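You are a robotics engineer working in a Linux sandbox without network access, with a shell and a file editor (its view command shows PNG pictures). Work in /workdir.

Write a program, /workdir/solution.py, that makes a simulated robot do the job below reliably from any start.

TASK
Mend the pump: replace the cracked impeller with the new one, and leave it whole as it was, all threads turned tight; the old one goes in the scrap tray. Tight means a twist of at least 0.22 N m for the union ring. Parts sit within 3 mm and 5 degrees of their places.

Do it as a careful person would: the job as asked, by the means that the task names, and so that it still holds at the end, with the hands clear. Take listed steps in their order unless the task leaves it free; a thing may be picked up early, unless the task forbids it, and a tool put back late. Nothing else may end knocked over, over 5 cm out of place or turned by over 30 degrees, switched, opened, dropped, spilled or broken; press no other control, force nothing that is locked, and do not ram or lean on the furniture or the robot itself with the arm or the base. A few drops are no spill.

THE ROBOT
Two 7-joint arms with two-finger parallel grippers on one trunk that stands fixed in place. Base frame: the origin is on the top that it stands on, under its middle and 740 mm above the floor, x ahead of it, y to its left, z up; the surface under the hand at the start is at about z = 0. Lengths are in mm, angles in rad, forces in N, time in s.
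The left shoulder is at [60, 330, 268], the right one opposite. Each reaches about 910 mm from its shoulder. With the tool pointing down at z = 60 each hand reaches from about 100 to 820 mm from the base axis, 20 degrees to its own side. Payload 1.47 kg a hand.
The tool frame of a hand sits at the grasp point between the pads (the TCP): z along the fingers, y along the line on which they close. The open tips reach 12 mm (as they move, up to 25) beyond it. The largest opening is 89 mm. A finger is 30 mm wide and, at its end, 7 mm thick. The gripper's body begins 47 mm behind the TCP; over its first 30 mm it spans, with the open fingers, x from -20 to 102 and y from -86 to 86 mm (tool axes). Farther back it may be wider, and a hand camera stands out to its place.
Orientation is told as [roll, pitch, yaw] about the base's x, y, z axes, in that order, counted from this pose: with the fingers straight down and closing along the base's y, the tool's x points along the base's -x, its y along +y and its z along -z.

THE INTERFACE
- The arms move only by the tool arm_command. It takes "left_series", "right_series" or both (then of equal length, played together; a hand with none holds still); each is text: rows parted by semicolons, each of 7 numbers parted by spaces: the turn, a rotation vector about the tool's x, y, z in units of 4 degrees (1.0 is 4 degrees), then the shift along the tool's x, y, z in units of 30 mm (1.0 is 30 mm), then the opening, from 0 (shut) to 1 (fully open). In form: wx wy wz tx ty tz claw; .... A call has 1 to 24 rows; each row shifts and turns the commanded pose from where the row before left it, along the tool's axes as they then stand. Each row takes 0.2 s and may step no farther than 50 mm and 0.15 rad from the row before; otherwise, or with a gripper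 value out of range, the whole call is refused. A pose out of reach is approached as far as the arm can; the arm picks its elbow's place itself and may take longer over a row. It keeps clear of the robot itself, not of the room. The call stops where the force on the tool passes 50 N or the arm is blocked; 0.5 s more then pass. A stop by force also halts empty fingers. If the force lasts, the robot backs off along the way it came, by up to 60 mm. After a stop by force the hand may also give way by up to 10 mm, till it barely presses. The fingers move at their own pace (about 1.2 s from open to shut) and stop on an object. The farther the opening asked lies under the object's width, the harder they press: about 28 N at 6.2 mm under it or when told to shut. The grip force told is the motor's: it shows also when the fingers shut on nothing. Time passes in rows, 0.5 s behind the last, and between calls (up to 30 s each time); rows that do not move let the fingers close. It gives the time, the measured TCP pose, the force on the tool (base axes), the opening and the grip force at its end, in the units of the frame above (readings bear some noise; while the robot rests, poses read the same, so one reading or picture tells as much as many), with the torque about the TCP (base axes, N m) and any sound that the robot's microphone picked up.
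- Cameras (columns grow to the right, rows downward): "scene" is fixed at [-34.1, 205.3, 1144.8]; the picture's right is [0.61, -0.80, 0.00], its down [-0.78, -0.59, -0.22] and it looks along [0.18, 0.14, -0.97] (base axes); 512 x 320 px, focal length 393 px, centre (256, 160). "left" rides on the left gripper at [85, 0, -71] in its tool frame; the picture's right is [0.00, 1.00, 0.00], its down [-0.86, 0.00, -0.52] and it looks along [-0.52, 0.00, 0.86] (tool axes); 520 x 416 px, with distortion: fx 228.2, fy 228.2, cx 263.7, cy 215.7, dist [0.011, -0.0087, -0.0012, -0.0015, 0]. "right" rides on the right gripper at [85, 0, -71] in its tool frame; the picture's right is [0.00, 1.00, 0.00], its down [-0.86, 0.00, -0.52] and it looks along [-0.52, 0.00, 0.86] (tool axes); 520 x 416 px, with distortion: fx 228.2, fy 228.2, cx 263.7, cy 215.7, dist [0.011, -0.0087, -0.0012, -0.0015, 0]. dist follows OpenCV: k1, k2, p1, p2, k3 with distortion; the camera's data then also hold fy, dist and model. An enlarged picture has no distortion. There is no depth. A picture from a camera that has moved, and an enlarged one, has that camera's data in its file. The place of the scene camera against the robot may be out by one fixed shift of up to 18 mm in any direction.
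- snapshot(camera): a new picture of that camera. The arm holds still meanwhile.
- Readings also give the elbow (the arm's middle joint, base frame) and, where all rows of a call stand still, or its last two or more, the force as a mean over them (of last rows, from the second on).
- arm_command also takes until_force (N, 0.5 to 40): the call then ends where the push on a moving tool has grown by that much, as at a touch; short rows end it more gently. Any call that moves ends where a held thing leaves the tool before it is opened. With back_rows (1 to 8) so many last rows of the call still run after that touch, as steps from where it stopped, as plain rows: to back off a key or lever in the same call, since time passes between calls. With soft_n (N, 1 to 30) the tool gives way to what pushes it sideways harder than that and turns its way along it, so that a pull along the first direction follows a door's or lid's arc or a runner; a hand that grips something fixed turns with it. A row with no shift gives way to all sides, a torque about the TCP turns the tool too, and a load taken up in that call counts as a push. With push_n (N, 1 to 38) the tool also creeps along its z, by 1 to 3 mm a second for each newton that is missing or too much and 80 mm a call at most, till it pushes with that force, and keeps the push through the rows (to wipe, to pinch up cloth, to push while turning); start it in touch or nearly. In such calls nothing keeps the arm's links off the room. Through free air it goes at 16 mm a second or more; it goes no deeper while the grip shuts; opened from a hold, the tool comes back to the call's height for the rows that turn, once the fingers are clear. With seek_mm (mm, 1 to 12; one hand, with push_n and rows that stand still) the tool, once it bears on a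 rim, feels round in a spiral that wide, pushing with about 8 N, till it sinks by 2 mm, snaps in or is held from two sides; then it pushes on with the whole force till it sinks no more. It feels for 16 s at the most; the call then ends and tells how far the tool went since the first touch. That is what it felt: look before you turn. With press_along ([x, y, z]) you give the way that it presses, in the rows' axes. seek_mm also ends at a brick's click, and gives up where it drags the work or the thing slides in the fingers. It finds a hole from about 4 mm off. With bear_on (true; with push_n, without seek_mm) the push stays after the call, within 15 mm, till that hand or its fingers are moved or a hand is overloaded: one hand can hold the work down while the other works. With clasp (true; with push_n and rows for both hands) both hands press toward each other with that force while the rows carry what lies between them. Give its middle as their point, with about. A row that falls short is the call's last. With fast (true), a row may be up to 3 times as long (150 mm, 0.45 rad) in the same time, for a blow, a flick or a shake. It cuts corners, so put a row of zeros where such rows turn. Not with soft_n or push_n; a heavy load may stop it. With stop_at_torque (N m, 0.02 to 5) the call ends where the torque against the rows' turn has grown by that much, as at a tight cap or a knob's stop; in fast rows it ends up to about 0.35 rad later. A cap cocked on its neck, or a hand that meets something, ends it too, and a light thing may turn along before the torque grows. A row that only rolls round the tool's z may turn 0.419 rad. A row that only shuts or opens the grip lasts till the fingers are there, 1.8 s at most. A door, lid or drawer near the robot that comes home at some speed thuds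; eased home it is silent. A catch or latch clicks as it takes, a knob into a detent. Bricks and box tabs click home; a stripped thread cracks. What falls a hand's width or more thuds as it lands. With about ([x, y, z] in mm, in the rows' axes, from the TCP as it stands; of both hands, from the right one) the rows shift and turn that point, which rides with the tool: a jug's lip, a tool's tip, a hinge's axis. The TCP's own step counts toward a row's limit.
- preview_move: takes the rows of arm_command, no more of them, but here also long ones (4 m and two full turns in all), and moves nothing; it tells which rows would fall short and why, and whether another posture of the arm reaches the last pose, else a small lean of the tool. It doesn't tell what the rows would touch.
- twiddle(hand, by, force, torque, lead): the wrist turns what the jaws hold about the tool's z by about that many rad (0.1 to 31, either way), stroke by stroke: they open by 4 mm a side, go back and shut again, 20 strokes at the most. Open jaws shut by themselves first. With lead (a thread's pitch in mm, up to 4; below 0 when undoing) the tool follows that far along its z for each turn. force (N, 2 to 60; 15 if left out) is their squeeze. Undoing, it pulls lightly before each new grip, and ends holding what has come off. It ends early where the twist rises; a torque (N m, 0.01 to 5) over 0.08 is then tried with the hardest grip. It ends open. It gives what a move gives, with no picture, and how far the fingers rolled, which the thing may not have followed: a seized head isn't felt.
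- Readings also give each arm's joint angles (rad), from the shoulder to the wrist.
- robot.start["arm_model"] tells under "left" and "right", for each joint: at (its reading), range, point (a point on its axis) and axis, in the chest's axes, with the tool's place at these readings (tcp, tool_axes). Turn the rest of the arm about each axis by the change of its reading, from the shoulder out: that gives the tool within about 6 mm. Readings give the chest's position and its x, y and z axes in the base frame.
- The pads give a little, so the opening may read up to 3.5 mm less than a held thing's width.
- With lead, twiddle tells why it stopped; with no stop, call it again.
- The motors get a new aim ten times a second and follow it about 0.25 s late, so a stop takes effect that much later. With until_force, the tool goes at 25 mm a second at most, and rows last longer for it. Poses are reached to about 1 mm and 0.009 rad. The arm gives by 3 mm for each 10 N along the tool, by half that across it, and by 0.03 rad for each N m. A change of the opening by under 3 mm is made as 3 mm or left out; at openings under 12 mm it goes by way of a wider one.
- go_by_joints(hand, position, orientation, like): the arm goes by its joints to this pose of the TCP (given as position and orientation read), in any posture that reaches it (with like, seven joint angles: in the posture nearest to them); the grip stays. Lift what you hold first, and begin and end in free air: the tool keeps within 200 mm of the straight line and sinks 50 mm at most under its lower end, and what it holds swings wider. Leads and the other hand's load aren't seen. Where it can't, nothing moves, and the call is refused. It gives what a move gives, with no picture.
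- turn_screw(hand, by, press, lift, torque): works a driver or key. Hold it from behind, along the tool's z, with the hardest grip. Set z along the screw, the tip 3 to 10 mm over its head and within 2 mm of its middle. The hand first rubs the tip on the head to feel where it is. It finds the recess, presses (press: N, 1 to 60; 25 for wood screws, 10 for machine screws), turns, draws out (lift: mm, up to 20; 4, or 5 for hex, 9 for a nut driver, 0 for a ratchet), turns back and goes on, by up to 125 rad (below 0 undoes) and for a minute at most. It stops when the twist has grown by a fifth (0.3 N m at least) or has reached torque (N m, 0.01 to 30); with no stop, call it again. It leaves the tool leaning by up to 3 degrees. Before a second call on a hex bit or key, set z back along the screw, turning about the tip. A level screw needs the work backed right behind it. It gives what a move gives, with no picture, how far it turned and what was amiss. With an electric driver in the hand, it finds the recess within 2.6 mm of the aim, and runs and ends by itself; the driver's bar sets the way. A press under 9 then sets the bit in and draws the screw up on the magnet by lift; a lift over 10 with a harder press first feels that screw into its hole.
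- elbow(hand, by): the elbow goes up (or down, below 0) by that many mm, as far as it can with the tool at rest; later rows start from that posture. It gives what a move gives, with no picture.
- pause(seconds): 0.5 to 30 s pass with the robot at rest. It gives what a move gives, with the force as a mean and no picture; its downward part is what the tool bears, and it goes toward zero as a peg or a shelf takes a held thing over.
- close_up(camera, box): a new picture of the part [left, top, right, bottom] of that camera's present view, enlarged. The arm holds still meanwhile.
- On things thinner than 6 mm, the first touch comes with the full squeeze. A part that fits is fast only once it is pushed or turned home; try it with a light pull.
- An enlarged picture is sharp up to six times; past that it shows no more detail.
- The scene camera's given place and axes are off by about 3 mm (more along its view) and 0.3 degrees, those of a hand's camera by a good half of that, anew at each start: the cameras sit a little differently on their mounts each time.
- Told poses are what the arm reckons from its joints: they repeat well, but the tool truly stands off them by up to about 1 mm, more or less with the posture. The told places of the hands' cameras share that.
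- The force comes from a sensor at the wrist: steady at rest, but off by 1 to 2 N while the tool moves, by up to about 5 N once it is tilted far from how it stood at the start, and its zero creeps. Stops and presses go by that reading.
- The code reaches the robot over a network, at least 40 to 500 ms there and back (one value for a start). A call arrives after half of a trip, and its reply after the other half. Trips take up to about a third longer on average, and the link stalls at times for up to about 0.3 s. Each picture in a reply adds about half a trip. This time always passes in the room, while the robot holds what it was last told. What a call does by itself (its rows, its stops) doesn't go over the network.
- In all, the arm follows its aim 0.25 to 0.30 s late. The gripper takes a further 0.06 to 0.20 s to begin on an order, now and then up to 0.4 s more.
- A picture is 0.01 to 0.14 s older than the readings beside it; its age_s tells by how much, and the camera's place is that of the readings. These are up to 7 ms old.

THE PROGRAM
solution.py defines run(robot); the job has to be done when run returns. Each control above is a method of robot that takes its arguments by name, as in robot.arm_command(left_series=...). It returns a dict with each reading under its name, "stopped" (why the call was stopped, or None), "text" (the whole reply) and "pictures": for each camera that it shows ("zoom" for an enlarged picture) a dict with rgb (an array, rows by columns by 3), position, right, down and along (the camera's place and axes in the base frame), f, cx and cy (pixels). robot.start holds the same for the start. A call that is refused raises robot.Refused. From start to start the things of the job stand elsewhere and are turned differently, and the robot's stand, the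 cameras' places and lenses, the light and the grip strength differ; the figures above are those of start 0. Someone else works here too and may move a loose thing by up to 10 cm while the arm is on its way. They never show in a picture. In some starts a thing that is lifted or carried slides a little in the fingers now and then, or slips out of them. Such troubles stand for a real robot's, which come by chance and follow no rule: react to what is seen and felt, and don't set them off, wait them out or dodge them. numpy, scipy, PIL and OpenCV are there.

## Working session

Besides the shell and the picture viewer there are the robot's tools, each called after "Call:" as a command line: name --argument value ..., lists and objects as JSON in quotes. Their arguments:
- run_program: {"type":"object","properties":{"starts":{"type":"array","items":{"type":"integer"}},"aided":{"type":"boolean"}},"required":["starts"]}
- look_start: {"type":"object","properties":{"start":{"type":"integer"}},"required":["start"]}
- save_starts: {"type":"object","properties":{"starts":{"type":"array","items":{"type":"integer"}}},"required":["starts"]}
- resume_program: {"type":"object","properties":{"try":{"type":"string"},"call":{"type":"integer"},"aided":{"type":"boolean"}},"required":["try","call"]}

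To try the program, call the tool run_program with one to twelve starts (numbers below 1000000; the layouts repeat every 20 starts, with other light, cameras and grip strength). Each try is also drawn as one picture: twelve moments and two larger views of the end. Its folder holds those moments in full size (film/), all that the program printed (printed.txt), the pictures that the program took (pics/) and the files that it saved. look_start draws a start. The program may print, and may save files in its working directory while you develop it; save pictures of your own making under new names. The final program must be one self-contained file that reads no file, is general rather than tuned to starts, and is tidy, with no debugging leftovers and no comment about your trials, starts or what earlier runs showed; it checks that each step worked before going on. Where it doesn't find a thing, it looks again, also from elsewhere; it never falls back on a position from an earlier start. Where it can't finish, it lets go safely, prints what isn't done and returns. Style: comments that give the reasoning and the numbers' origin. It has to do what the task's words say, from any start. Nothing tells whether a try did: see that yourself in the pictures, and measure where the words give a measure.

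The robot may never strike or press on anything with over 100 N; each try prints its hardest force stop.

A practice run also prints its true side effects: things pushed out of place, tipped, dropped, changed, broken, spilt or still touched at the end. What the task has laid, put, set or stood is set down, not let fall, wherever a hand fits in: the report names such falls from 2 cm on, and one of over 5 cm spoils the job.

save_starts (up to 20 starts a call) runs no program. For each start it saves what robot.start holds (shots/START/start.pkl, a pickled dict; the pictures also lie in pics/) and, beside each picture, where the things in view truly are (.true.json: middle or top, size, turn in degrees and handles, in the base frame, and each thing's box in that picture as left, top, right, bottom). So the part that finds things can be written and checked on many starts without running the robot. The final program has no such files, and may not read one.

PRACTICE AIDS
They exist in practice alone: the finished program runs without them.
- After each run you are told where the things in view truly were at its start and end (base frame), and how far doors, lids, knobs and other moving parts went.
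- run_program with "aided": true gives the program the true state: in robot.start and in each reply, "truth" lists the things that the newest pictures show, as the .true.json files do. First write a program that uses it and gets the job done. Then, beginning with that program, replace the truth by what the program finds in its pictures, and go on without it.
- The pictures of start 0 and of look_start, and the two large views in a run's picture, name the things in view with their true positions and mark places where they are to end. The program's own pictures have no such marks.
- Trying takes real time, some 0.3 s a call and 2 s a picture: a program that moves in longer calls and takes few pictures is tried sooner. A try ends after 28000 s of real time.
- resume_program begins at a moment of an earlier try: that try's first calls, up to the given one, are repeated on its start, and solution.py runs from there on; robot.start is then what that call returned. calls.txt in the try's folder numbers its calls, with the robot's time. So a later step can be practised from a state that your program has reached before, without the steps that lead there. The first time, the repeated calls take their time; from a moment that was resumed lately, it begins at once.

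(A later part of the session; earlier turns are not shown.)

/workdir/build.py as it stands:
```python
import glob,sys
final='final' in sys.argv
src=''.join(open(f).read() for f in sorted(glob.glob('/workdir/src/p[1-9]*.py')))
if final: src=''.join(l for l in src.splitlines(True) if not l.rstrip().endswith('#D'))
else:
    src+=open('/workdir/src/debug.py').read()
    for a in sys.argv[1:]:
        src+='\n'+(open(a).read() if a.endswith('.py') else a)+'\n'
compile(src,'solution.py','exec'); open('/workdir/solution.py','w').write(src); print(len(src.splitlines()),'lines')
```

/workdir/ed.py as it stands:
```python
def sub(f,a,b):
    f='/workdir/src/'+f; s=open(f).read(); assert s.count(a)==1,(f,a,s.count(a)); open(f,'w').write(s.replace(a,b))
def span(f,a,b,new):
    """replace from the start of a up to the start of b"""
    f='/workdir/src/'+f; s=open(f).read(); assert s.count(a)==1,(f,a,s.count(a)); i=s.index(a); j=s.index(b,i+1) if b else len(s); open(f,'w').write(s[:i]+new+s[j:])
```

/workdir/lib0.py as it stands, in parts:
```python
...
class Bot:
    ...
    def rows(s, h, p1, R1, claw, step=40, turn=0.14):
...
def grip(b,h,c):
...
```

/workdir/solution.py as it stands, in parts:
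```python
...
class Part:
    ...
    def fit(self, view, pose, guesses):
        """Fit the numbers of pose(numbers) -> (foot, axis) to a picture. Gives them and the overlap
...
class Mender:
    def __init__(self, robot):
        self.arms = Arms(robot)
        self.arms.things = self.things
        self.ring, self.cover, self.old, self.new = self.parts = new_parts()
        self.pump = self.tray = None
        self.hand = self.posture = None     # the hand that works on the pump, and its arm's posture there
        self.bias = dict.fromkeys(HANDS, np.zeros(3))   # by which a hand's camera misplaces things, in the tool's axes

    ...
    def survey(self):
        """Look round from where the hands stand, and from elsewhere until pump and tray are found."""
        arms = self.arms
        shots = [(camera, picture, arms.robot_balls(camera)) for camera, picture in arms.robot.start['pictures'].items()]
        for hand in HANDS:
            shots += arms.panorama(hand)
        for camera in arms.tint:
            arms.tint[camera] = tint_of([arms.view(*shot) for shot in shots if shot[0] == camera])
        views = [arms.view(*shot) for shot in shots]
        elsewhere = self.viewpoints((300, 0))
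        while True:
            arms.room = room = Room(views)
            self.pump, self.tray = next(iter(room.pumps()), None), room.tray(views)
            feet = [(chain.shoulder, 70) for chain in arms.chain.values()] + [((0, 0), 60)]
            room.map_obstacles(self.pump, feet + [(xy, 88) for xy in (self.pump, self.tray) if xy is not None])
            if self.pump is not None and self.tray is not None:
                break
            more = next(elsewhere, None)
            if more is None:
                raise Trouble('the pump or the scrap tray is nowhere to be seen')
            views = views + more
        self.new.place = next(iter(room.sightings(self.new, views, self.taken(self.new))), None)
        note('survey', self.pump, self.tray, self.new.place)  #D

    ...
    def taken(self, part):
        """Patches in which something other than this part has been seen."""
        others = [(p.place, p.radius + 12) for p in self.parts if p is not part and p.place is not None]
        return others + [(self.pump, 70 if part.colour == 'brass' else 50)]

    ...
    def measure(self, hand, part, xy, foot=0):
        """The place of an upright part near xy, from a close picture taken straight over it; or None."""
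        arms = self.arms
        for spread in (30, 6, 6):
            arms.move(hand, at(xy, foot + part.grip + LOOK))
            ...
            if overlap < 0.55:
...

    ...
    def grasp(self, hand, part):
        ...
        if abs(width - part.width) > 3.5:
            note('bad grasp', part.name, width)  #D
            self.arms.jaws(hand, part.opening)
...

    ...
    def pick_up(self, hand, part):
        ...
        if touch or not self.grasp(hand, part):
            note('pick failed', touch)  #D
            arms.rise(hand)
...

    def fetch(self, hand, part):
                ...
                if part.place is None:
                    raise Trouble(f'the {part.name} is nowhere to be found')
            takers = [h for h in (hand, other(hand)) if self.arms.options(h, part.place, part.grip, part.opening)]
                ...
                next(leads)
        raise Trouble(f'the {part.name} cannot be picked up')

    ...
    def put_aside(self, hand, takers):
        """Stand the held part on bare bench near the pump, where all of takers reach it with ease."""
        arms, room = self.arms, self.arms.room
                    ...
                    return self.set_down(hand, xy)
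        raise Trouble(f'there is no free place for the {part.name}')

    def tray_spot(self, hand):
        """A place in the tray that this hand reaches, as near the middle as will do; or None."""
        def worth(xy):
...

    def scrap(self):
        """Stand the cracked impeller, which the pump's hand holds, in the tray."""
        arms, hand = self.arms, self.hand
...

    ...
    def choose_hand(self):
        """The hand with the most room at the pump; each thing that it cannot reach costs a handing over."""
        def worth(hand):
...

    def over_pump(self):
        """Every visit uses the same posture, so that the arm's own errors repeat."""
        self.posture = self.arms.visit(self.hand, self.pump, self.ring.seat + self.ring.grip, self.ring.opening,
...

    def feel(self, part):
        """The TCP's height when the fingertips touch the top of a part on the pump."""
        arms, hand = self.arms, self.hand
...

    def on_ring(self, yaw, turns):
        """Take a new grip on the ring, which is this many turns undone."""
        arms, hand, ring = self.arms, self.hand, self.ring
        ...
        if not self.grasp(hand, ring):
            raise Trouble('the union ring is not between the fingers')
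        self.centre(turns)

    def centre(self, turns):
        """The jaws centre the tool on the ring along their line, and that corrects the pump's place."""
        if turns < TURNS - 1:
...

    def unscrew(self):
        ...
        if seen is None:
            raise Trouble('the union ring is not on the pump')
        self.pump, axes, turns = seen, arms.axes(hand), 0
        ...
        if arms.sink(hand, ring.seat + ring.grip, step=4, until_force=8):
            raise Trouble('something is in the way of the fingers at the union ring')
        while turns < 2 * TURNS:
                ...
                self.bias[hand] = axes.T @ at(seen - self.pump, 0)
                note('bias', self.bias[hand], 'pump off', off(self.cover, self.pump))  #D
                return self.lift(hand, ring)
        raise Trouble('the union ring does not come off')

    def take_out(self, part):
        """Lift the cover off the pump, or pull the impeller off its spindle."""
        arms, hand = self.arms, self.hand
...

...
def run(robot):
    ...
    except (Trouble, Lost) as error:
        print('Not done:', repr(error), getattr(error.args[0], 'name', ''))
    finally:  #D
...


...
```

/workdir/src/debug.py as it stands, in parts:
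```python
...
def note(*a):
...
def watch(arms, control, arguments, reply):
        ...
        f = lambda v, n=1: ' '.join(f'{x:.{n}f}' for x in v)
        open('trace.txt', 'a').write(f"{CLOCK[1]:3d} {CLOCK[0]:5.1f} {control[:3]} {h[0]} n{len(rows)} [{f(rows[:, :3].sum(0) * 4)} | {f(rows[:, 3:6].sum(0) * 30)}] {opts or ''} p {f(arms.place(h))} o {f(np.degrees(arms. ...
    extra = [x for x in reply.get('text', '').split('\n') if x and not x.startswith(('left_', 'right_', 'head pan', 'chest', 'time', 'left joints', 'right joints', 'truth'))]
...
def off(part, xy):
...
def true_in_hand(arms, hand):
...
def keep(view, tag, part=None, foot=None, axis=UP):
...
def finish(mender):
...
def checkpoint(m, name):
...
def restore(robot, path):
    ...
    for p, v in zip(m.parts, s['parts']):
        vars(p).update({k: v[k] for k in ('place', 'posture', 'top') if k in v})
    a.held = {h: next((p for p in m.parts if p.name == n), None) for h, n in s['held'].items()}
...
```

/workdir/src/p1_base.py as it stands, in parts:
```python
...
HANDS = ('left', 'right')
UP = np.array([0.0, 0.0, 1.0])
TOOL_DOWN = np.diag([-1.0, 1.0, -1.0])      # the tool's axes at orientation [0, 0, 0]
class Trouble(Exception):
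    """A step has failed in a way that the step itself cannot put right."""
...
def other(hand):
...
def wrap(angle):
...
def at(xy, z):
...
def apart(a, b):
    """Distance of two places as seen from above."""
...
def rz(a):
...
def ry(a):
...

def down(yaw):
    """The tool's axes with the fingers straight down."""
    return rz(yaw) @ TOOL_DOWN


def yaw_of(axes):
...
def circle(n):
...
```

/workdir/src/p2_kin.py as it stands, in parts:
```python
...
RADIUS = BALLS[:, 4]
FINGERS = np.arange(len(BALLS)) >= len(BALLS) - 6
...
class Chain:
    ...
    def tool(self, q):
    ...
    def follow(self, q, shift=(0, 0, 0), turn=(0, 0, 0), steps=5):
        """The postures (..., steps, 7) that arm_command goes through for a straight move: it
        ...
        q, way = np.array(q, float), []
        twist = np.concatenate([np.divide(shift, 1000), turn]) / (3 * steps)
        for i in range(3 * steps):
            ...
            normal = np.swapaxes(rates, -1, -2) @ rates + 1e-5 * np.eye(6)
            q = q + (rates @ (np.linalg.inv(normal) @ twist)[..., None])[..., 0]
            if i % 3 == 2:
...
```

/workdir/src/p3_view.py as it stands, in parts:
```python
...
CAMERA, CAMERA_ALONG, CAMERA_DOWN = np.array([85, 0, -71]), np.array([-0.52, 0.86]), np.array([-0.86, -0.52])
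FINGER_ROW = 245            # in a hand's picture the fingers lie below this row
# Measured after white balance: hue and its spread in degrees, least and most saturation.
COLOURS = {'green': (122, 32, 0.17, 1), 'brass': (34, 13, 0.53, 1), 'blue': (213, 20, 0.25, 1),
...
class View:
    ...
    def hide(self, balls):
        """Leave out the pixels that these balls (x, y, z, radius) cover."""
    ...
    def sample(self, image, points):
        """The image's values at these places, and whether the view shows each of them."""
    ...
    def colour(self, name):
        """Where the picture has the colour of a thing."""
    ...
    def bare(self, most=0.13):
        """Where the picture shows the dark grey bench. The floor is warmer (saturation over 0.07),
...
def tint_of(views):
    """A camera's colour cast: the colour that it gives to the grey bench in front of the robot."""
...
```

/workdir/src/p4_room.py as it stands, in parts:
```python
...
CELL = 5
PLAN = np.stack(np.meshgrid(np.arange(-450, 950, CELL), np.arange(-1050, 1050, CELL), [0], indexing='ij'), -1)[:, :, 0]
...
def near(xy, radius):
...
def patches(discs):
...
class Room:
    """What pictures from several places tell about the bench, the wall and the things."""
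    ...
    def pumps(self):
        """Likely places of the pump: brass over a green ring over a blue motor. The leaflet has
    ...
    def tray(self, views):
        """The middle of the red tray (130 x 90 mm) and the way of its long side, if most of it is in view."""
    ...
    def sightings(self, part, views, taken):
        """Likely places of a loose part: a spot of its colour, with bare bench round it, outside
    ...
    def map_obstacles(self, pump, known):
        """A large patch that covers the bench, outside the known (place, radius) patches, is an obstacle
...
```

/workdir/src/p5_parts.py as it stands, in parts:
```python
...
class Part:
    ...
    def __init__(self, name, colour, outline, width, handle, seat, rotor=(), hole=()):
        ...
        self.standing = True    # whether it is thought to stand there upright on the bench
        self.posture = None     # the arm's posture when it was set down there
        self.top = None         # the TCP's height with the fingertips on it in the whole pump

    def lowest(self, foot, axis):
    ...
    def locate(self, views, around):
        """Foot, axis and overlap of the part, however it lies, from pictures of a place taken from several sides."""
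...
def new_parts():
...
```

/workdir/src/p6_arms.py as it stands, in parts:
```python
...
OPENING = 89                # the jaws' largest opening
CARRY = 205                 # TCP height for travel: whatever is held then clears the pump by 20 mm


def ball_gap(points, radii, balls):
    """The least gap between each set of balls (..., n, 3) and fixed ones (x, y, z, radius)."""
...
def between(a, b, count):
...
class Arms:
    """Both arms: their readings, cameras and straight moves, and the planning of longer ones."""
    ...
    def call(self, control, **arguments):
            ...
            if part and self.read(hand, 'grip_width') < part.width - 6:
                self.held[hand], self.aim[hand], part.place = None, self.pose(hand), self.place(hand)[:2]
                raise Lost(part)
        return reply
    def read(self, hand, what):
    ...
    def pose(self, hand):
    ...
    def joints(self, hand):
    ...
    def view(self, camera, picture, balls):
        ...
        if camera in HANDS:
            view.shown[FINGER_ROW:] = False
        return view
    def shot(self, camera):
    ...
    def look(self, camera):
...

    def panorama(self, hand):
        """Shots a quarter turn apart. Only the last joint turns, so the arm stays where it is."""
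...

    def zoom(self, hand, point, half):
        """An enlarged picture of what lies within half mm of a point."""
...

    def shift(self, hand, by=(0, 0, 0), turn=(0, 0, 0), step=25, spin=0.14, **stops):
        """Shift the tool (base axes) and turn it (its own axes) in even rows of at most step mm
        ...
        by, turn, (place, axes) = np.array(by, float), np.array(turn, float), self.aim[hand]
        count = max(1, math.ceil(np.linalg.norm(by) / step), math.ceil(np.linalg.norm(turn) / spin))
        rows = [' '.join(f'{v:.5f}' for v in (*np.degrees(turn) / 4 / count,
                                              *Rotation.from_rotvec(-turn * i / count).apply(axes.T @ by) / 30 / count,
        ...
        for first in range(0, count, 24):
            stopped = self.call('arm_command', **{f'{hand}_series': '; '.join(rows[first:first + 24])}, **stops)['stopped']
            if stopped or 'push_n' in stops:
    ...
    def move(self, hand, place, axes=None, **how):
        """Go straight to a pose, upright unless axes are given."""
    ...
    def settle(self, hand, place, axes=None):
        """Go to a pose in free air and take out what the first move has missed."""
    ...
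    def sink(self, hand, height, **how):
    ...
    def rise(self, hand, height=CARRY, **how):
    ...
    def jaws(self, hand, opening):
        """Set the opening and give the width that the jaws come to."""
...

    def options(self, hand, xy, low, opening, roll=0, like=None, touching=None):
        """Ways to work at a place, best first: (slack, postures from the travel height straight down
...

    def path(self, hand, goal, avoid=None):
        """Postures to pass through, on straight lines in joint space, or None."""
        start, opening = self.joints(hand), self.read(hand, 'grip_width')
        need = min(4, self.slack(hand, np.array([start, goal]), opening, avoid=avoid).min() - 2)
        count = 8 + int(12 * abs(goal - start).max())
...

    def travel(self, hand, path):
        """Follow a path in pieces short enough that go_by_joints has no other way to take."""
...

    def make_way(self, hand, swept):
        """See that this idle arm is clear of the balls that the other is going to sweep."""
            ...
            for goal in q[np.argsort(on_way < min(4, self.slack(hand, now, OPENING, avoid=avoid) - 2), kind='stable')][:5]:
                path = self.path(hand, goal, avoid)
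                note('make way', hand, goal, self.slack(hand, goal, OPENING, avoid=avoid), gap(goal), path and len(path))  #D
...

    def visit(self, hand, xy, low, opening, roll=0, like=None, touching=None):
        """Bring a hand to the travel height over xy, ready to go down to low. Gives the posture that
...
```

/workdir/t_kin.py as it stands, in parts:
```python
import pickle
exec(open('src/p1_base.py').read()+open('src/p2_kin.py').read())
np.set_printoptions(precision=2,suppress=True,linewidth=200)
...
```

```bash
cd /workdir && python - <<'EOF'
from ed import *
# ---- kinematics: follow with a shift for each posture
sub('p2_kin.py',"twist = np.concatenate([np.divide(shift, 1000), turn]) / (3 * steps)","twist = np.concatenate([np.divide(shift, 1000), turn])[:, None] / (3 * steps)")
sub('p2_kin.py',"q = q + (rates @ (np.linalg.inv(normal) @ twist)[..., None])[..., 0]","q = q + (rates @ np.linalg.inv(normal) @ twist)[..., 0]")
sub('p1_base.py','''def down(yaw):
    """The tool's axes with the fingers straight down."""
    return rz(yaw) @ TOOL_DOWN
''','''def down(yaw, lean=0.0):
    """The tool's axes with the fingers down. A lean above 0 lays the hand over with its camera on top."""
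    return rz(yaw) @ TOOL_DOWN @ ry(lean)
''')
sub('p3_view.py',"FINGER_ROW = 245            # in a hand's picture the fingers lie below this row\n",
"FINGER_ROW, LOAD_ROW = 245, 200     # in a hand's picture the fingers, and what they hold, lie below these rows\n")
sub('p6_arms.py',"view.shown[FINGER_ROW:] = False","view.shown[LOAD_ROW if self.held[camera] else FINGER_ROW:] = False")
sub('p6_arms.py',"CARRY = 205                 # TCP height for travel: whatever is held then clears the pump by 20 mm\n",
"""CARRY = 205                 # TCP height for travel: whatever is held then clears the pump by 20 mm
LOW = 62                    # a foot this high clears all loose things, and does not bounce far if it slips
YAWS = np.arange(24) * np.pi / 12
""")
sub('p6_arms.py','''                self.held[hand], self.aim[hand], part.place = None, self.pose(hand), self.place(hand)[:2]
''','''                self.held[hand], self.aim[hand] = None, self.pose(hand)
                part.place, part.standing = self.place(hand)[:2], False
''')
span('p6_arms.py','    def panorama(self','    def zoom(self','''    def quarter_turns(self, hand):
        """Yields with the hand as it stands and at each quarter turn from there that is free. Only the
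        last joint turns, so the arm stays where it is."""
        yield
        first = self.joints(hand)
        for angle in sorted(wrap(first[6] + np.pi / 2 * np.arange(1, 4)).clip(-2.9, 2.9), key=lambda a: abs(a - first[6])):
            path = [self.joints(hand), np.append(first[:6], angle)]
            if self.room and self.slack(hand, between(*path, 30), OPENING, avoid=self.balls(other(hand))).min() < 0:
                continue
            if self.travel(hand, path):
                yield

    def panorama(self, hand):
        return [self.shot(hand) for _ in self.quarter_turns(hand)]

''')
span('p6_arms.py','    def options(self','    def path(self','''    def options(self, hand, xy, low, opening, roll=0, like=None, touching=None, lean=0.0, yaws=YAWS):
        """Ways to work at a place, best first: (slack, postures from the travel height straight down
        to low and on through a turn by roll). With like, postures near that one are preferred."""
        chain, touching = self.chain[hand], xy if touching is None else touching
        q = np.concatenate([chain.postures(at(xy, low), down(yaw, lean), 30 if len(yaws) > 1 else 120) for yaw in yaws])
        if len(q) == 0:
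            return []
        usual, weight = (self.joints(hand), 0.25) if like is None else (like, 3)

        def cost(slack, q):
            return 3 * np.exp(-np.maximum(slack, -60) / 15) + weight * np.linalg.norm((q - usual) * [1, 1, 1, 1, 1, 1, 0.6], axis=-1)
        q = q[np.argsort(cost(self.slack(hand, q, opening, touching), q))[:400 if roll else 120]]
        lift = max(0, CARRY - low) * UP
        sweeps = [chain.follow(q, lift, steps=4)[:, ::-1], q[:, None]]
        if roll:
            sweeps.append(chain.follow(q, turn=roll * UP))
            sweeps.append(chain.follow(sweeps[-1][:, -1], lift, steps=2))
        sweeps = np.concatenate(sweeps, 1)
        slack = self.slack(hand, sweeps, opening, touching).min(1)
        return [(slack[i], sweeps[i]) for i in np.argsort(cost(slack, q))[:40] if slack[i] > -8]

''')
sub('p6_arms.py','''    def path(self, hand, goal, avoid=None):
        """Postures to pass through, on straight lines in joint space, or None."""
        start, opening = self.joints(hand), self.read(hand, 'grip_width')
''','''    def path(self, hand, start, goal, avoid=None):
        """Postures to pass through, on straight lines in joint space, or None."""
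        opening = self.read(hand, 'grip_width')
''')
span('p6_arms.py','    def travel(self','    def make_way(self','''    def pieces(self, hand, path):
        """The path in pieces so short that the robot has no other way to take between their ends."""
        way = [path[0]]
        for a, b in zip(path, path[1:]):
            size = (abs(b - a) * [1, 1, 1, 1, 1, 1, 0.45]).max() / 0.8
            if self.held[hand]:
                size = max(1.5 * size, np.linalg.norm(np.diff(self.chain[hand].tool(between(a, b, 9))[0], axis=0), axis=1).sum() / 110)
            way += list(between(a, b, 2 + int(size))[1:])
        return way

    def lowered(self, hand, path):
        """The way from the present posture along a path, with the held part no higher than it has to be."""
        chain, part, way = self.chain[hand], self.held[hand], [self.joints(hand)]
        path = self.pieces(hand, path)
        for i, q in enumerate(path):
            lower = chain.follow(q, min(0, LOW + part.grip - chain.tool(q)[0][2]) * UP, steps=3)[::-1]
            legs = [between(way[-1], lower, 8)] + [between(lower, then, 8) for then in path[i + 1:i + 2]]
            clear = self.slack(hand, np.concatenate(legs, 1), part.width).min(1) > 3
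            way.append(lower[clear.argmax()] if clear.any() else q)
        return way

    def astray(self, hand, q):
        return np.linalg.norm(self.chain[hand].balls(self.joints(hand), 0) - self.chain[hand].balls(q, 0), axis=1).max()

    def carry(self, hand, q):
        """Take the tool to where it is in posture q, at 100 mm a second, if the arm can follow on its own.
        A part that slips at the pace of go_by_joints is flung off the bench."""
        (place, axes), (here, now) = self.chain[hand].tool(q), self.aim[hand]
        way = self.chain[hand].follow(self.joints(hand), place - here, Rotation.from_matrix(axes @ now.T).as_rotvec())
        slack = self.slack(hand, np.vstack([self.joints(hand), q, way]), self.held[hand].width, avoid=self.balls(other(hand)))
        if slack[2:].min() > min(0, slack[:2].min() - 3):
            return self.move(hand, place, axes, step=20)

    def travel(self, hand, path):
        way = self.pieces(hand, path)[1:]
        for q in way:
            if self.held[hand]:
                if self.carry(hand, q):
                    return False
                if self.astray(hand, q) < (8 if q is way[-1] else 25):
                    continue
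            place, axes = self.chain[hand].tool(q)
            try:
                reply = self.call('go_by_joints', hand=hand, position=place.tolist(), like=q.tolist(),
                                  orientation=Rotation.from_matrix(axes @ TOOL_DOWN).as_euler('xyz').tolist())
            except self.robot.Refused as error:
                note('refused', error)  #D
                return False
            self.aim[hand] = self.pose(hand)
            if reply['stopped'] or self.astray(hand, q) > 40:
                note('travel ended', reply['stopped'], self.joints(hand) - q)  #D
                return False
        return True

''')
sub('p6_arms.py',"path = self.path(hand, goal, avoid)","path = self.path(hand, self.joints(hand), goal, avoid)")
span('p6_arms.py','    def visit(self',None,'''    def visit(self, hand, xy, low, opening, **how):
        """Bring a hand over xy, ready to go straight down to low. Gives the posture that it will have down there."""
        for each in HANDS:
            if not self.held[each]:
                self.rise(each)
        options = self.options(hand, xy, low, opening, **how)
        for slack, sweep in options[:3] + options[3::6]:
            start = self.chain[hand].follow(self.joints(hand), max(0, CARRY - self.place(hand)[2]) * UP)[-1]
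            path = self.path(hand, start, sweep[0])
            note('visit', hand, xy, 'slack', slack, sweep[4], path and len(path))  #D
            if path:
                path = self.lowered(hand, path) if self.held[hand] else path
                postures = np.concatenate([between(a, b, 2 + 28 // len(path)) for a, b in zip(path, path[1:])] + [sweep])
                balls = self.chain[hand].balls(postures, OPENING)
                swept = np.column_stack([balls.reshape(-1, 3), np.tile(RADIUS + 20 * FINGERS, len(postures))])
                if self.make_way(other(hand), swept) and self.travel(hand, path):
                    return sweep[4]
        raise Trouble(f'the {hand} hand finds no way to ({xy[0]:.0f}, {xy[1]:.0f})')
''')
EOF
cat > src/p7_job.py <<'EOF'


# ------------------------------------------------------------------ the job

PITCH = 2.5                 # of the ring's thread, which holds for three turns
TURNS = 3
STROKE = np.pi / 2          # one stroke of the wrist on the ring
LOOK = 80                   # parts are measured from this far above the height at which they are taken
TRAY_FLOOR = 4
HOUSING_TOP = 111


class Mender:
    def __init__(self, robot):
        self.arms = Arms(robot)
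        self.arms.things = self.things
        self.ring, self.cover, self.old, self.new = self.parts = new_parts()
        self.pump = self.tray = None
        self.hand = self.posture = None     # the hand that works on the pump, and its arm's posture there
        self.bias = dict.fromkeys(HANDS, np.zeros(3))   # by which a hand's camera misplaces things, in the tool's axes

    def things(self):
        things = [(part.place, part.radius + 12 * (not part.standing), part.height) for part in self.parts if part.place is not None]
        if self.pump is not None:           # board, outlet and cable, motor and ring, the cover's barb
            things += [(self.pump, *size) for size in ((80, 14), (58, 100), (31, 126), (12, 160))]
        return things + ([] if self.tray is None else [(self.tray, 80, 24)])

    # ---- finding things

    def survey(self):
        """Look round from where the hands stand, and from elsewhere until pump and tray are found."""
        arms = self.arms
        shots = arms.panorama('left') + arms.panorama('right') + [arms.shot('scene')]
        for camera in arms.tint:
            arms.tint[camera] = tint_of([arms.view(*shot) for shot in shots if shot[0] == camera])
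        views = [arms.view(*shot) for shot in shots]
        elsewhere = self.viewpoints((300, 0))
        while True:
            arms.room = room = Room(views)
            self.pump, self.tray = next(iter(room.pumps()), None), room.tray(views)
            feet = [(chain.shoulder, 70) for chain in arms.chain.values()] + [((0, 0), 60)]
            room.map_obstacles(self.pump, feet + [(xy, 88) for xy in (self.pump, self.tray) if xy is not None])
            if self.pump is not None and self.tray is not None:
                break
            more = next(elsewhere, None)
            if more is None:
                raise Trouble('the pump or the scrap tray is nowhere to be seen')
            views = views + more
        self.new.place = next(iter(room.sightings(self.new, views, self.taken(self.new))), None)
        note('survey', self.pump, self.tray, self.new.place)  #D

    def hover(self, xy, height):
        """Bring an empty hand to a height over a place. Gives that hand, or None."""
        arms = self.arms
        for hand in sorted(HANDS, key=lambda hand: abs(apart(arms.chain[hand].shoulder, xy) - 400) - 200 * (hand == self.hand)):
            if not arms.held[hand]:
                try:
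                    arms.visit(hand, xy, height, OPENING)
                    return hand
                except Trouble:
                    pass

    def viewpoints(self, around):
        """Panoramas from high over the bench: first over one place, then over others, ever farther from it."""
        arms = self.arms
        grid = PLAN[10::50, 10::50][arms.room.margin[10::50, 10::50] > 40][:, :2]
        for xy in [np.array(around, float)] + sorted(grid, key=lambda xy: apart(xy, around))[1:12]:
            hand = self.hover(xy, 330)
            if hand:
                yield [arms.view(*shot) for shot in arms.panorama(hand)] + [arms.look('scene')]

    def taken(self, part):
        """Patches in which something other than this part has been seen."""
        others = [(p.place, p.radius + 8) for p in self.parts if p is not part and p.place is not None]
        return others + [(self.pump, 66 if part.colour == 'brass' else 50)]

    def leads(self, part):
        """Points at which a loose part may be, from ever wider looks round the place where it was. Colour
        alone does not tell it from the pump, so the pump is looked at closely in any case."""
        last, part.place, tried = self.pump if part.place is None else part.place, None, []
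        if apart(last, self.pump) < 20:
            yield at(self.pump, 125)
        for count, views in enumerate(self.viewpoints(last)):
            for xy in self.arms.room.sightings(part, views, self.taken(part) + tried)[:2]:
                yield at(xy, 20)
                tried.append((xy, 15))
            if count == 0 and apart(last, self.pump) < 200:
                yield at(self.pump, 125)
                for way in circle(4) @ rz(0.4)[:2, :2]:
                    yield at(self.pump + 50 * way, 30)

    def find(self, part):
        """The pose of a part that is not known to stand at its place."""
        arms = self.arms
        for point in self.leads(part):
            hand = self.hover(point[:2], CARRY)
            if not hand:
                continue
            views = [arms.zoom(hand, point, 70) for _ in arms.quarter_turns(hand)]
            for view in views:
                view.hide([(*self.pump, z, 30) for z in (30, 60, 90) if point[2] < HOUSING_TOP]
                          + [(*p.place, p.height / 2, p.radius + 6) for p in self.parts if p.place is not None and p.colour == part.colour])
            foot, axis, overlap = part.locate(views, point)
            note('locate', part.name, point, foot, axis, 'low', part.lowest(foot, axis), 'ov', overlap, off(part, (foot + axis * part.height / 2)[:2]), [keep(v, 'l', part, foot, axis) for v in views][0])  #D
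            if overlap > 0.55:
                if part.lowest(foot, axis) < 6:     # heights are less sure than that the bench bears it
                    foot[2] -= part.lowest(foot, axis) - TRAY_FLOOR * (apart(foot, self.tray) < 45)
                part.place = (foot + axis * part.height / 2)[:2]
                return foot, axis
        raise Trouble(f'the {part.name} is nowhere to be found')

    def measure(self, hand, part, xy, foot=0):
        """The place of an upright part near xy, from a close picture taken straight over it; or None."""
        arms = self.arms
        for spread in (30, 6, 6):
            arms.move(hand, at(xy, foot + part.grip + LOOK))
            view = arms.zoom(hand, at(xy, foot + part.height / 2), part.radius + spread + 8)
            if foot and part is self.ring:      # the cover's barb hides some of it
                view.shown &= ~ndimage.binary_dilation(view.colour('brass'), iterations=2)
            guesses = xy + np.mgrid[-spread:spread + 1:6, -spread:spread + 1:6].reshape(2, -1).T
            seen, _, overlap = part.fit([view], lambda numbers: (at(numbers, foot), UP), guesses)
            seen = (seen - arms.axes(hand) @ self.bias[hand])[:2]
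            note('measure', part.name, seen, round(overlap, 2), 'off', off(part, seen), keep(view, 'm', part, at(seen, foot)))  #D
            if overlap < 0.5:
                return None
            if apart(seen, xy) < 4 or apart(seen, xy) > 25:
                return seen
            xy = seen
        return seen

    # ---- taking and putting down

    def grasp(self, hand, part):
        width = self.arms.jaws(hand, part.width - 12)
        if abs(width - part.width) > 3.5:
            note('bad grasp', part.name, width)  #D
            self.arms.jaws(hand, part.opening)
            return False
        return True

    def let_go(self, hand, **how):
        arms = self.arms
        part, arms.held[hand] = arms.held[hand], None
        arms.jaws(hand, part.opening)
        arms.rise(hand, **how)

    def lift(self, hand, part, by):
        self.arms.held[hand], part.place = part, None
        self.arms.shift(hand, by * UP, step=12)

    def pick_up(self, hand, part):
        """Take a part that stands on the bench. False if it does not stand at its place."""
        arms = self.arms
        arms.jaws(hand, part.opening)
        arms.visit(hand, part.place, part.grip, part.opening, like=part.posture if hand == self.hand else None)
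        seen = self.measure(hand, part, part.place)
        if seen is None or apart(seen, part.place) > 20:
            part.place, part.standing = part.place if seen is None else seen, seen is not None
            return False
        arms.settle(hand, at(seen, part.height + 29))
        touch = arms.sink(hand, part.grip, step=4, until_force=5)
        if touch or not self.grasp(hand, part):
            note('pick failed', touch)  #D
            part.standing = False
            return False
        self.lift(hand, part, LOW)
        return True

    def stand_up(self, part, foot, axis):
        """Take a part that lies, or sits on something, by its handle, and stand it on the bench. The hand
        leans one way to take it and the other way to set it down, in the plane of the part's axis."""
        arms = self.arms
        tilt, heading = math.acos(axis[2]), math.atan2(axis[1], axis[0])
        floor = part.lowest(foot, axis)
        floor = max(floor, HOUSING_TOP) if floor > 60 and not part.hole else floor
        headings = [heading] if math.sin(tilt) > 0.15 else YAWS[:12:2]
        plans = []
        for heading, side, lean in itertools.product(headings, (-1, 1), np.radians([0, 10, 20, 30, 45])):
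            yaw = heading + np.pi * (side < 0)
            place, hold = part.hold(foot, axis, down(yaw, side * lean), floor)
            left = max(0, tilt - lean - (1.4 if side < 0 else 0.75))     # the camera keeps the hand from leaning far its way
            if lean <= tilt and hold > 0.2:
                for hand in HANDS:
                    how = dict(touching=part.place, lean=side * lean, yaws=[yaw])
                    for slack, _ in arms.options(hand, place[:2], place[2], part.opening, **how)[:1]:
                        worth = min(hold, 0.6) - 0.6 * max(left, 0.3) + 0.03 * min(slack, 10) + 0.1 * (hand == self.hand)
                        plans.append((worth, hand, place, side * (lean - tilt + left), how))
        for worth, hand, place, end_lean, how in sorted(plans, key=lambda plan: -plan[0])[:4]:
            note('stand up', part.name, worth, hand, place, np.degrees([tilt, how['lean'], end_lean]))  #D
            arms.jaws(hand, part.opening)
            try:
                arms.visit(hand, place[:2], place[2], part.opening, **how)
            except Trouble:
                continue
            axes = down(how['yaws'][0], how['lean'])
            arms.settle(hand, place + 50 * UP, axes)
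            arms.sink(hand, place[2], step=4, until_force=5)
            if arms.place(hand)[2] < place[2] + 4 and self.grasp(hand, part):
                turn = down(how['yaws'][0], end_lean) @ axes.T
                rest = -part.lowest(turn @ (foot - arms.place(hand)), turn @ axis)
                self.lift(hand, part, max(LOW, 0.4 * place[2]))
                self.put_aside(hand, {hand, self.hand}, rest, end_lean)
                part.standing = abs(end_lean - how['lean']) > tilt - 0.05
            return
        raise Trouble(f'the {part.name} lies where no hand can take it')

    def fetch(self, hand, part):
        """Get a loose part into a hand. If it is out of reach, the other hand passes it on."""
        arms = self.arms

        def takers():
            return [h for h in (hand, other(hand)) if arms.options(h, part.place, part.grip, part.opening)]
        for _ in range(10):
            if part.place is not None and part.standing and takers():
                taker = takers()[0]
                if self.pick_up(taker, part):
                    if taker == hand:
                        return
                    self.put_aside(taker, HANDS)
            else:
                foot, axis = self.find(part)
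                part.standing = axis[2] > math.cos(0.2) and part.lowest(foot, axis) < 2 and bool(takers())
                if not part.standing:
                    self.stand_up(part, foot, axis)
        raise Trouble(f'the {part.name} cannot be picked up')

    def set_down(self, hand, xy, rest, axes=None):
        """Lower the held part until it stands, with the TCP at about the height rest, and let go.
        False if it meets something well before."""
        arms = self.arms
        part = arms.held[hand]
        arms.move(hand, at(xy, arms.aim[hand][0][2]), axes, step=20)
        if arms.sink(hand, rest + 16, step=5, until_force=5):
            arms.rise(hand, rest + LOW)
            return False
        arms.sink(hand, rest - 9, step=1.5, until_force=2.5)
        note('set down', part.name, arms.place(hand) - at(xy, rest), arms.read(hand, 'wrist_force'))  #D
        part.place, part.posture, part.standing = arms.place(hand)[:2], arms.joints(hand), True
        self.let_go(hand)
        return True

    def ground_is(self, hand, xy, radius, test):
        """Whether what the hand's camera shows of the ground round xy passes a test."""
        view = self.arms.look(hand)
        good, shown = view.sample(test(view), PLAN[near(xy, radius)])
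        note('ground', xy, (good & shown).sum(), shown.sum(), len(shown), 'true', true_in_hand(self.arms, hand))  #D
        return (good & shown).sum() >= 0.88 * shown.sum()

    def put_aside(self, hand, takers, rest=None, lean=0.0):
        """Stand the held part on bare bench near the pump, where all of takers reach it with ease."""
        arms, room = self.arms, self.arms.room
        part = arms.held[hand]
        rest = part.grip if rest is None else rest
        free = room.bare & (room.margin > 30) & ~patches([(xy, radius) for xy, radius, _ in self.things()])
        space = ndimage.distance_transform_edt(free) * CELL
        score = space.clip(0, 110) - 0.25 * np.linalg.norm(PLAN[..., :2] - self.pump, axis=-1) - 1000 * (space < 55)
        for taker in takers:    # an arm works best 330 to 560 mm from its column
            score -= (abs(np.linalg.norm(PLAN[..., :2] - arms.chain[taker].shoulder[:2], axis=-1) - 445) - 115).clip(0)
        for _ in range(16):
            xy = PLAN.reshape(-1, 3)[score.argmax(), :2] * 1.0
            score[near(xy, 60)] = -np.inf
            if (all(any(slack > 10 for slack, _ in arms.options(h, xy, part.grip, part.opening)) for h in takers)
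                    and any(slack > 0 for slack, _ in arms.options(hand, xy, rest, part.opening, lean=lean))):
                arms.visit(hand, xy, rest, part.opening, lean=lean)
                # Something may have been put there since the survey.
                if (self.ground_is(hand, xy, 50, lambda view: view.bare(0.2))
                        and self.set_down(hand, xy, rest, down(yaw_of(arms.axes(hand)), lean))):
                    return True
        raise Trouble(f'there is no free place for the {part.name}')

    def tray_spot(self, hand):
        """A place in the tray that this hand reaches, as near the middle as will do; or None."""
        def worth(xy):
            options = self.arms.options(hand, xy, TRAY_FLOOR + self.old.grip, self.old.opening, touching=self.tray)
            return min(options[0][0], 25) - 0.1 * apart(xy, self.tray) if options else -np.inf
        # 25 mm along and 8 mm across keep the impeller 15 mm from the rim.
        spots = [self.tray[:2] + (rz(self.tray[2]) @ [25 * along, 8 * across, 0])[:2]
                 for along, across in [(0, 0), *itertools.product((-1, 1), repeat=2)]]
        worths = [worth(spots[0])]
        worths += [worth(xy) for xy in spots[1:] if worths[0] < 22]
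        return spots[np.argmax(worths)] if max(worths) > -np.inf else None

    def scrap(self):
        """Stand the cracked impeller, which the pump's hand holds, in the tray."""
        arms, hand, old = self.arms, self.hand, self.old
        if self.tray_spot(hand) is None:
            self.put_aside(hand, HANDS)
            hand = other(hand)
            self.fetch(hand, old)
        spot = self.tray_spot(hand)
        if spot is not None:
            arms.visit(hand, spot, TRAY_FLOOR + old.grip, old.opening, touching=self.tray)
            if self.ground_is(hand, spot, 24, lambda view: view.colour('red')) and self.set_down(hand, spot, TRAY_FLOOR + old.grip):
                return True
        # The tray has been moved: free the hand and look for it.
        self.put_aside(hand, {hand, self.hand})
        self.tray = next((tray for tray in map(arms.room.tray, self.viewpoints(self.tray[:2])) if tray is not None), None)
        if self.tray is None:
            raise Trouble('the scrap tray is nowhere to be seen')
        return False

    # ---- at the pump

    def choose_hand(self):
        """The hand with the most room at the pump; each thing that it cannot reach costs a handing over."""
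        def worth(hand):
            options = self.arms.options(hand, self.pump, self.ring.seat + self.ring.grip, self.ring.opening, STROKE)
            misses = sum([self.tray_spot(hand) is None, self.new.place is not None
                          and not self.arms.options(hand, self.new.place, self.new.grip, self.new.opening)])
            return min(options[0][0], 25) + 0.01 * options[0][0] - 18 * misses if options else -np.inf
        self.hand = max(HANDS, key=worth)

    def over_pump(self):
        """Every visit uses the same posture, so that the arm's own errors repeat."""
        self.posture = self.arms.visit(self.hand, self.pump, self.ring.seat + self.ring.grip, self.ring.opening,
                                       roll=STROKE, like=self.posture)

    def feel(self, part):
        """The TCP's height when the fingertips touch the top of a part on the pump."""
        arms, hand = self.arms, self.hand
        opening, tips = (38, 24) if part.hole else (0, 25)      # on the ring they stand beside the cover's cone
        top = part.seat + part.height + tips
        arms.rise(hand, top + 21)
        arms.jaws(hand, opening)
        arms.settle(hand, at(self.pump, top + 18))
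        arms.sink(hand, top - 6, step=1.5, until_force=3)
        height = arms.place(hand)[2]
        note('feel', part.name, height, height - top)  #D
        arms.shift(hand, 5 * UP)
        return height

    def on_ring(self, yaw, turns):
        """Take a new grip on the ring, which is this many turns undone."""
        arms, hand, ring = self.arms, self.hand, self.ring
        place = at(self.pump, ring.seat + ring.grip + PITCH * np.clip(turns, 0, TURNS))
        arms.jaws(hand, ring.opening)
        if arms.place(hand)[2] > place[2] + 8 and arms.sink(hand, place[2], step=4, until_force=8):
            raise Trouble('something is in the way of the fingers at the union ring')
        arms.shift(hand, (place - arms.aim[hand][0]) * UP, wrap(yaw_of(arms.aim[hand][1]) - yaw) * UP, spin=0.3)
        if np.linalg.norm(place - arms.aim[hand][0]) > 0.4 or arms.aim[hand][1][2, 2] > -math.cos(0.008):
            arms.move(hand, place)
        if not self.grasp(hand, ring):
            raise Trouble('the union ring is not between the fingers')
        self.centre(turns)

    def centre(self, turns):
        """The jaws centre the tool on the ring along their line, and that corrects the pump's place."""
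        if turns < TURNS - 1:
            line = self.arms.axes(self.hand)[:2, 1]
            self.pump = self.pump + line * (line @ (self.arms.place(self.hand)[:2] - self.pump))

    def unscrew(self, turns=0.0):
        """Undo the ring until it comes away in the hand."""
        arms, hand = self.arms, self.hand
        yaw = yaw_of(arms.chain[hand].tool(self.posture)[1])
        while turns < 2 * TURNS:
            self.on_ring(yaw, turns)
            stop = arms.shift(hand, PITCH * STROKE / (2 * np.pi) * UP, -STROKE * UP, spin=0.14 if turns == 0 else 0.25)
            turns += STROKE / (2 * np.pi)
            self.centre(turns)
            note('undo', turns, self.pump, arms.place(hand), arms.read(hand, 'wrist_force'), arms.read(hand, 'wrist_torque'), bool(stop))  #D
            # A light pull tells whether the thread has let go: if not, the arm gives way by under 10 mm.
            if turns > TURNS and not arms.shift(hand, 16 * UP, step=2, until_force=7):
                arms.held[hand] = self.ring
                return
        raise Trouble('the union ring does not come off')

    def take_off_ring(self):
        arms, hand, ring = self.arms, self.hand, self.ring
        self.over_pump()
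        seen = self.measure(hand, ring, self.pump, ring.seat)
        if seen is None:
            raise Trouble('the union ring is not on the pump')
        self.pump, axes = seen, arms.axes(hand)
        self.over_pump()
        ring.top = self.feel(ring)
        self.unscrew()
        self.bias[hand] = axes.T @ at(seen - self.pump, 0)
        note('bias', self.bias[hand], 'pump off', off(self.cover, self.pump))  #D

    def take_out(self, part):
        """Lift the cover off the pump, or pull the impeller off its spindle."""
        arms, hand = self.arms, self.hand
        self.over_pump()
        part.top = self.feel(part)
        for _ in range(3):
            arms.jaws(hand, part.opening)
            arms.settle(hand, at(self.pump, part.top + 5))
            touch = arms.sink(hand, part.seat + part.grip, step=4, until_force=6)
            if not touch and self.grasp(hand, part):
                # The arm gives way by up to 28 mm before a tight impeller begins to move.
                arms.held[hand] = part
                stop = arms.shift(hand, 46 * UP, step=2)
                note('pull', arms.place(hand), arms.read(hand, 'wrist_force'), stop)  #D
                return
            arms.rise(hand)
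        raise Trouble(f'the {part.name} cannot be gripped')

    def lower_in(self, part, rest, allowed):
        """Lower the held part down the pump's axis until it bears, no more than allowed above the height
        rest. If it does not get there, it sits askew in the fingers, and is put aside for a new grip."""
        arms, hand = self.arms, self.hand
        self.over_pump()
        arms.look(hand)  #D
        note('in hand', true_in_hand(arms, hand))  #D
        if not arms.move(hand, at(self.pump, 135 + part.grip), until_force=5):
            arms.settle(hand, at(self.pump, 130 + part.grip))
            arms.sink(hand, rest + part.grip - 6, step=2, until_force=4)
        note('lower', part.name, arms.place(hand) - at(self.pump, rest + part.grip), arms.read(hand, 'wrist_force'))  #D
        if arms.place(hand)[2] > rest + part.grip + allowed:
            arms.shift(hand, push_n=9, seek_mm=3)
            note('sought', part.name, arms.place(hand) - at(self.pump, rest + part.grip), arms.read(hand, 'wrist_force'))  #D
        if arms.place(hand)[2] > rest + part.grip + allowed:
            self.put_aside(hand, [hand])
            return False
        return True

    def sits(self, part, top):
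        """Whether a part that has been put on the pump is as low as it belongs; if not, it is loose again."""
        high = self.feel(part) - top
        note('sits', part.name, high)  #D
        part.place, part.standing = None if abs(high) < 1.5 else self.pump, False
        return abs(high) < 1.5

    def fit_impeller(self):
        """The rotor meets its push fit 14 mm above its seat. That takes up to 35 N."""
        arms, hand, new = self.arms, self.hand, self.new
        if not self.lower_in(new, new.seat, 17):
            return False
        arms.shift(hand, rows=8, push_n=37, soft_n=6)
        note('pushed', arms.place(hand)[2] - new.seat - new.grip, arms.read(hand, 'wrist_force'))  #D
        self.let_go(hand, height=self.old.top + 21)
        if self.sits(new, self.old.top):
            return True
        if arms.place(hand)[2] < self.old.top + 19:     # it is on its way in, but the stem has slid in the fingers
            arms.shift(hand, -5 * UP)
            arms.shift(hand, rows=8, push_n=38)
        return self.sits(new, self.old.top)

    def fit_cover(self):
        """Its spigot has 1 mm of play in the housing; on the rim it stands 3 to 4 mm too high."""
        if not self.lower_in(self.cover, self.cover.seat, 2):
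            return False
        self.let_go(self.hand, height=self.cover.top + 21)
        return self.sits(self.cover, self.cover.top)

    def fit_ring(self):
        arms, hand, ring = self.arms, self.hand, self.ring
        if not self.lower_in(ring, ring.seat + PITCH * TURNS, 3):
            return False
        yaw = yaw_of(arms.axes(hand)) + STROKE
        arms.held[hand], turns, tight = None, TURNS, False
        while turns > -2 and not tight:
            self.on_ring(yaw, turns)
            stop = arms.shift(hand, -PITCH * STROKE / (2 * np.pi) * UP, STROKE * UP, spin=0.2 if turns > 0.6 else 0.1, stop_at_torque=0.15)
            turns -= max(0.05, wrap(yaw - yaw_of(arms.axes(hand))) / (2 * np.pi))
            note('screw', turns, arms.place(hand), arms.read(hand, 'wrist_force'), arms.read(hand, 'wrist_torque'), bool(stop))  #D
            if stop:
                # Once the ring is home, 0.27 rad more winds the wrist up to about 0.7 N m; 0.22 are asked for.
                self.on_ring(yaw, turns)
                arms.shift(hand, turn=0.27 * UP, spin=0.03)
                note('over', np.degrees(wrap(yaw - yaw_of(arms.axes(hand)))), arms.read(hand, 'wrist_torque'))  #D
                tight = arms.read(hand, 'wrist_torque')[2] > 0.4
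        arms.jaws(hand, ring.opening)
        if self.sits(ring, ring.top) and tight:
            return True
        ring.place = None
        self.unscrew(max(turns, 0))
        self.put_aside(hand, [hand])
        return False

    def transfer(self, part, put, take=None):
        """Get a part into the pump's hand and put it away, until that has worked."""
        for attempt in range(6):
            try:
                if take and attempt == 0:
                    take()
                else:
                    self.fetch(self.hand, part)
                checkpoint(self, 'held_' + part.name[:3])  #D
                if put():
                    return
            except Lost:
                note('LOST', part.name, part.place)  #D
                print(f'The {part.name} has slipped out of the fingers.')
        raise Trouble(f'the {part.name} cannot be brought to its place')

    def steps(self):
        def aside():
            return self.put_aside(self.hand, [self.hand])
        return [('take the union ring off', lambda: self.transfer(self.ring, aside, self.take_off_ring)),
                ('take the cover off', lambda: self.transfer(self.cover, aside, lambda: self.take_out(self.cover))),
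                ('scrap the cracked impeller', lambda: self.transfer(self.old, self.scrap, lambda: self.take_out(self.old))),
                ('fit the new impeller', lambda: self.transfer(self.new, self.fit_impeller)),
                ('put the cover on', lambda: self.transfer(self.cover, self.fit_cover)),
                ('screw the union ring tight', lambda: self.transfer(self.ring, self.fit_ring))]

    def mend(self):
        self.survey()
        self.choose_hand()
        for name, step in self.steps():
            step()
        self.arms.rise(self.hand, CARRY + 60)


def run(robot):
    mender = Mender(robot)
    try:
        mender.mend()
    except Trouble as error:
        print('Not done:', error)
    finally:  #D
        finish(mender)  #D
EOF
python - <<'EOF'
from ed import *
sub('p6_arms.py','step=25, spin=0.14, **stops):','step=25, spin=0.14, rows=1, **stops):')
sub('p6_arms.py','count = max(1, math.ceil(np.linalg.norm(by) / step)','count = max(rows, math.ceil(np.linalg.norm(by) / step)')
sub('p6_arms.py',"        rows = [' '.join(f'{v:.5f}' for v in (*np.degrees(turn) / 4 / count,","        text = [' '.join(f'{v:.5f}' for v in (*np.degrees(turn) / 4 / count,")
sub('p6_arms.py',"'; '.join(rows[first:first + 24])","'; '.join(text[first:first + 24])")
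sub('debug.py',"for k in ('place', 'posture', 'top')","for k in ('place', 'posture', 'top', 'standing')")
EOF
python build.py
```

```text
1434 lines
```

Call:
run_program --starts '[12,3]' --aided true

```text
start 12: the program ran to its end; ended at 313 s after 168 calls; force stops 0; side effects: none; picture: runs/023_start12/film.png
truly, at the start (base frame, mm): new impeller middle [313.0, 430.0, 24.0], turned -3.0 degrees; pump cover middle [160.0, 200.0, 133.0], turned 90.0 degrees; union ring middle [160.0, 200.0, 111.0], turned 90.0 degrees; scrap top [445.0, -260.0, 4.0], turned 89.0 degrees
truly, at the end (base frame, mm): new impeller middle [313.0, 430.0, 24.0], turned -3.0 degrees; pump cover middle [330.0, 119.0, 27.0], turned 164.0 degrees; union ring middle [195.0, 14.0, 9.0], turned -169.0 degrees; cracked impeller middle [284.0, 118.0, 16.0], turned -116.0 degrees; scrap top [445.0, -260.0, 4.0], turned 89.0 degrees
The cracked impeller has slipped out of the fingers.
Not done: the cracked impeller lies where no hand can take it
calls 168 time 312.2

start 3: the program ran to its end; ended at 557 s after 356 calls; force stops 0; side effects: none; picture: runs/023_start3/film.png
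truly, at the start (base frame, mm): new impeller middle [394.0, -24.0, 24.0], turned 93.0 degrees; pump cover middle [340.0, 100.0, 133.0], turned -90.0 degrees; union ring middle [340.0, 100.0, 111.0], turned -90.0 degrees; scrap top [55.0, 560.0, 4.0], turned -91.0 degrees
truly, at the end (base frame, mm): pump cover middle [340.0, 100.0, 133.0], turned -90.0 degrees; union ring middle [340.0, 100.0, 111.0], turned -98.0 degrees; cracked impeller middle [55.0, 565.0, 28.0], turned -17.0 degrees; scrap top [55.0, 560.0, 4.0], turned -91.0 degrees; leaflet middle [630.0, -79.0, 133.0], turned -86.0 degrees
calls 356 time 556.9
```

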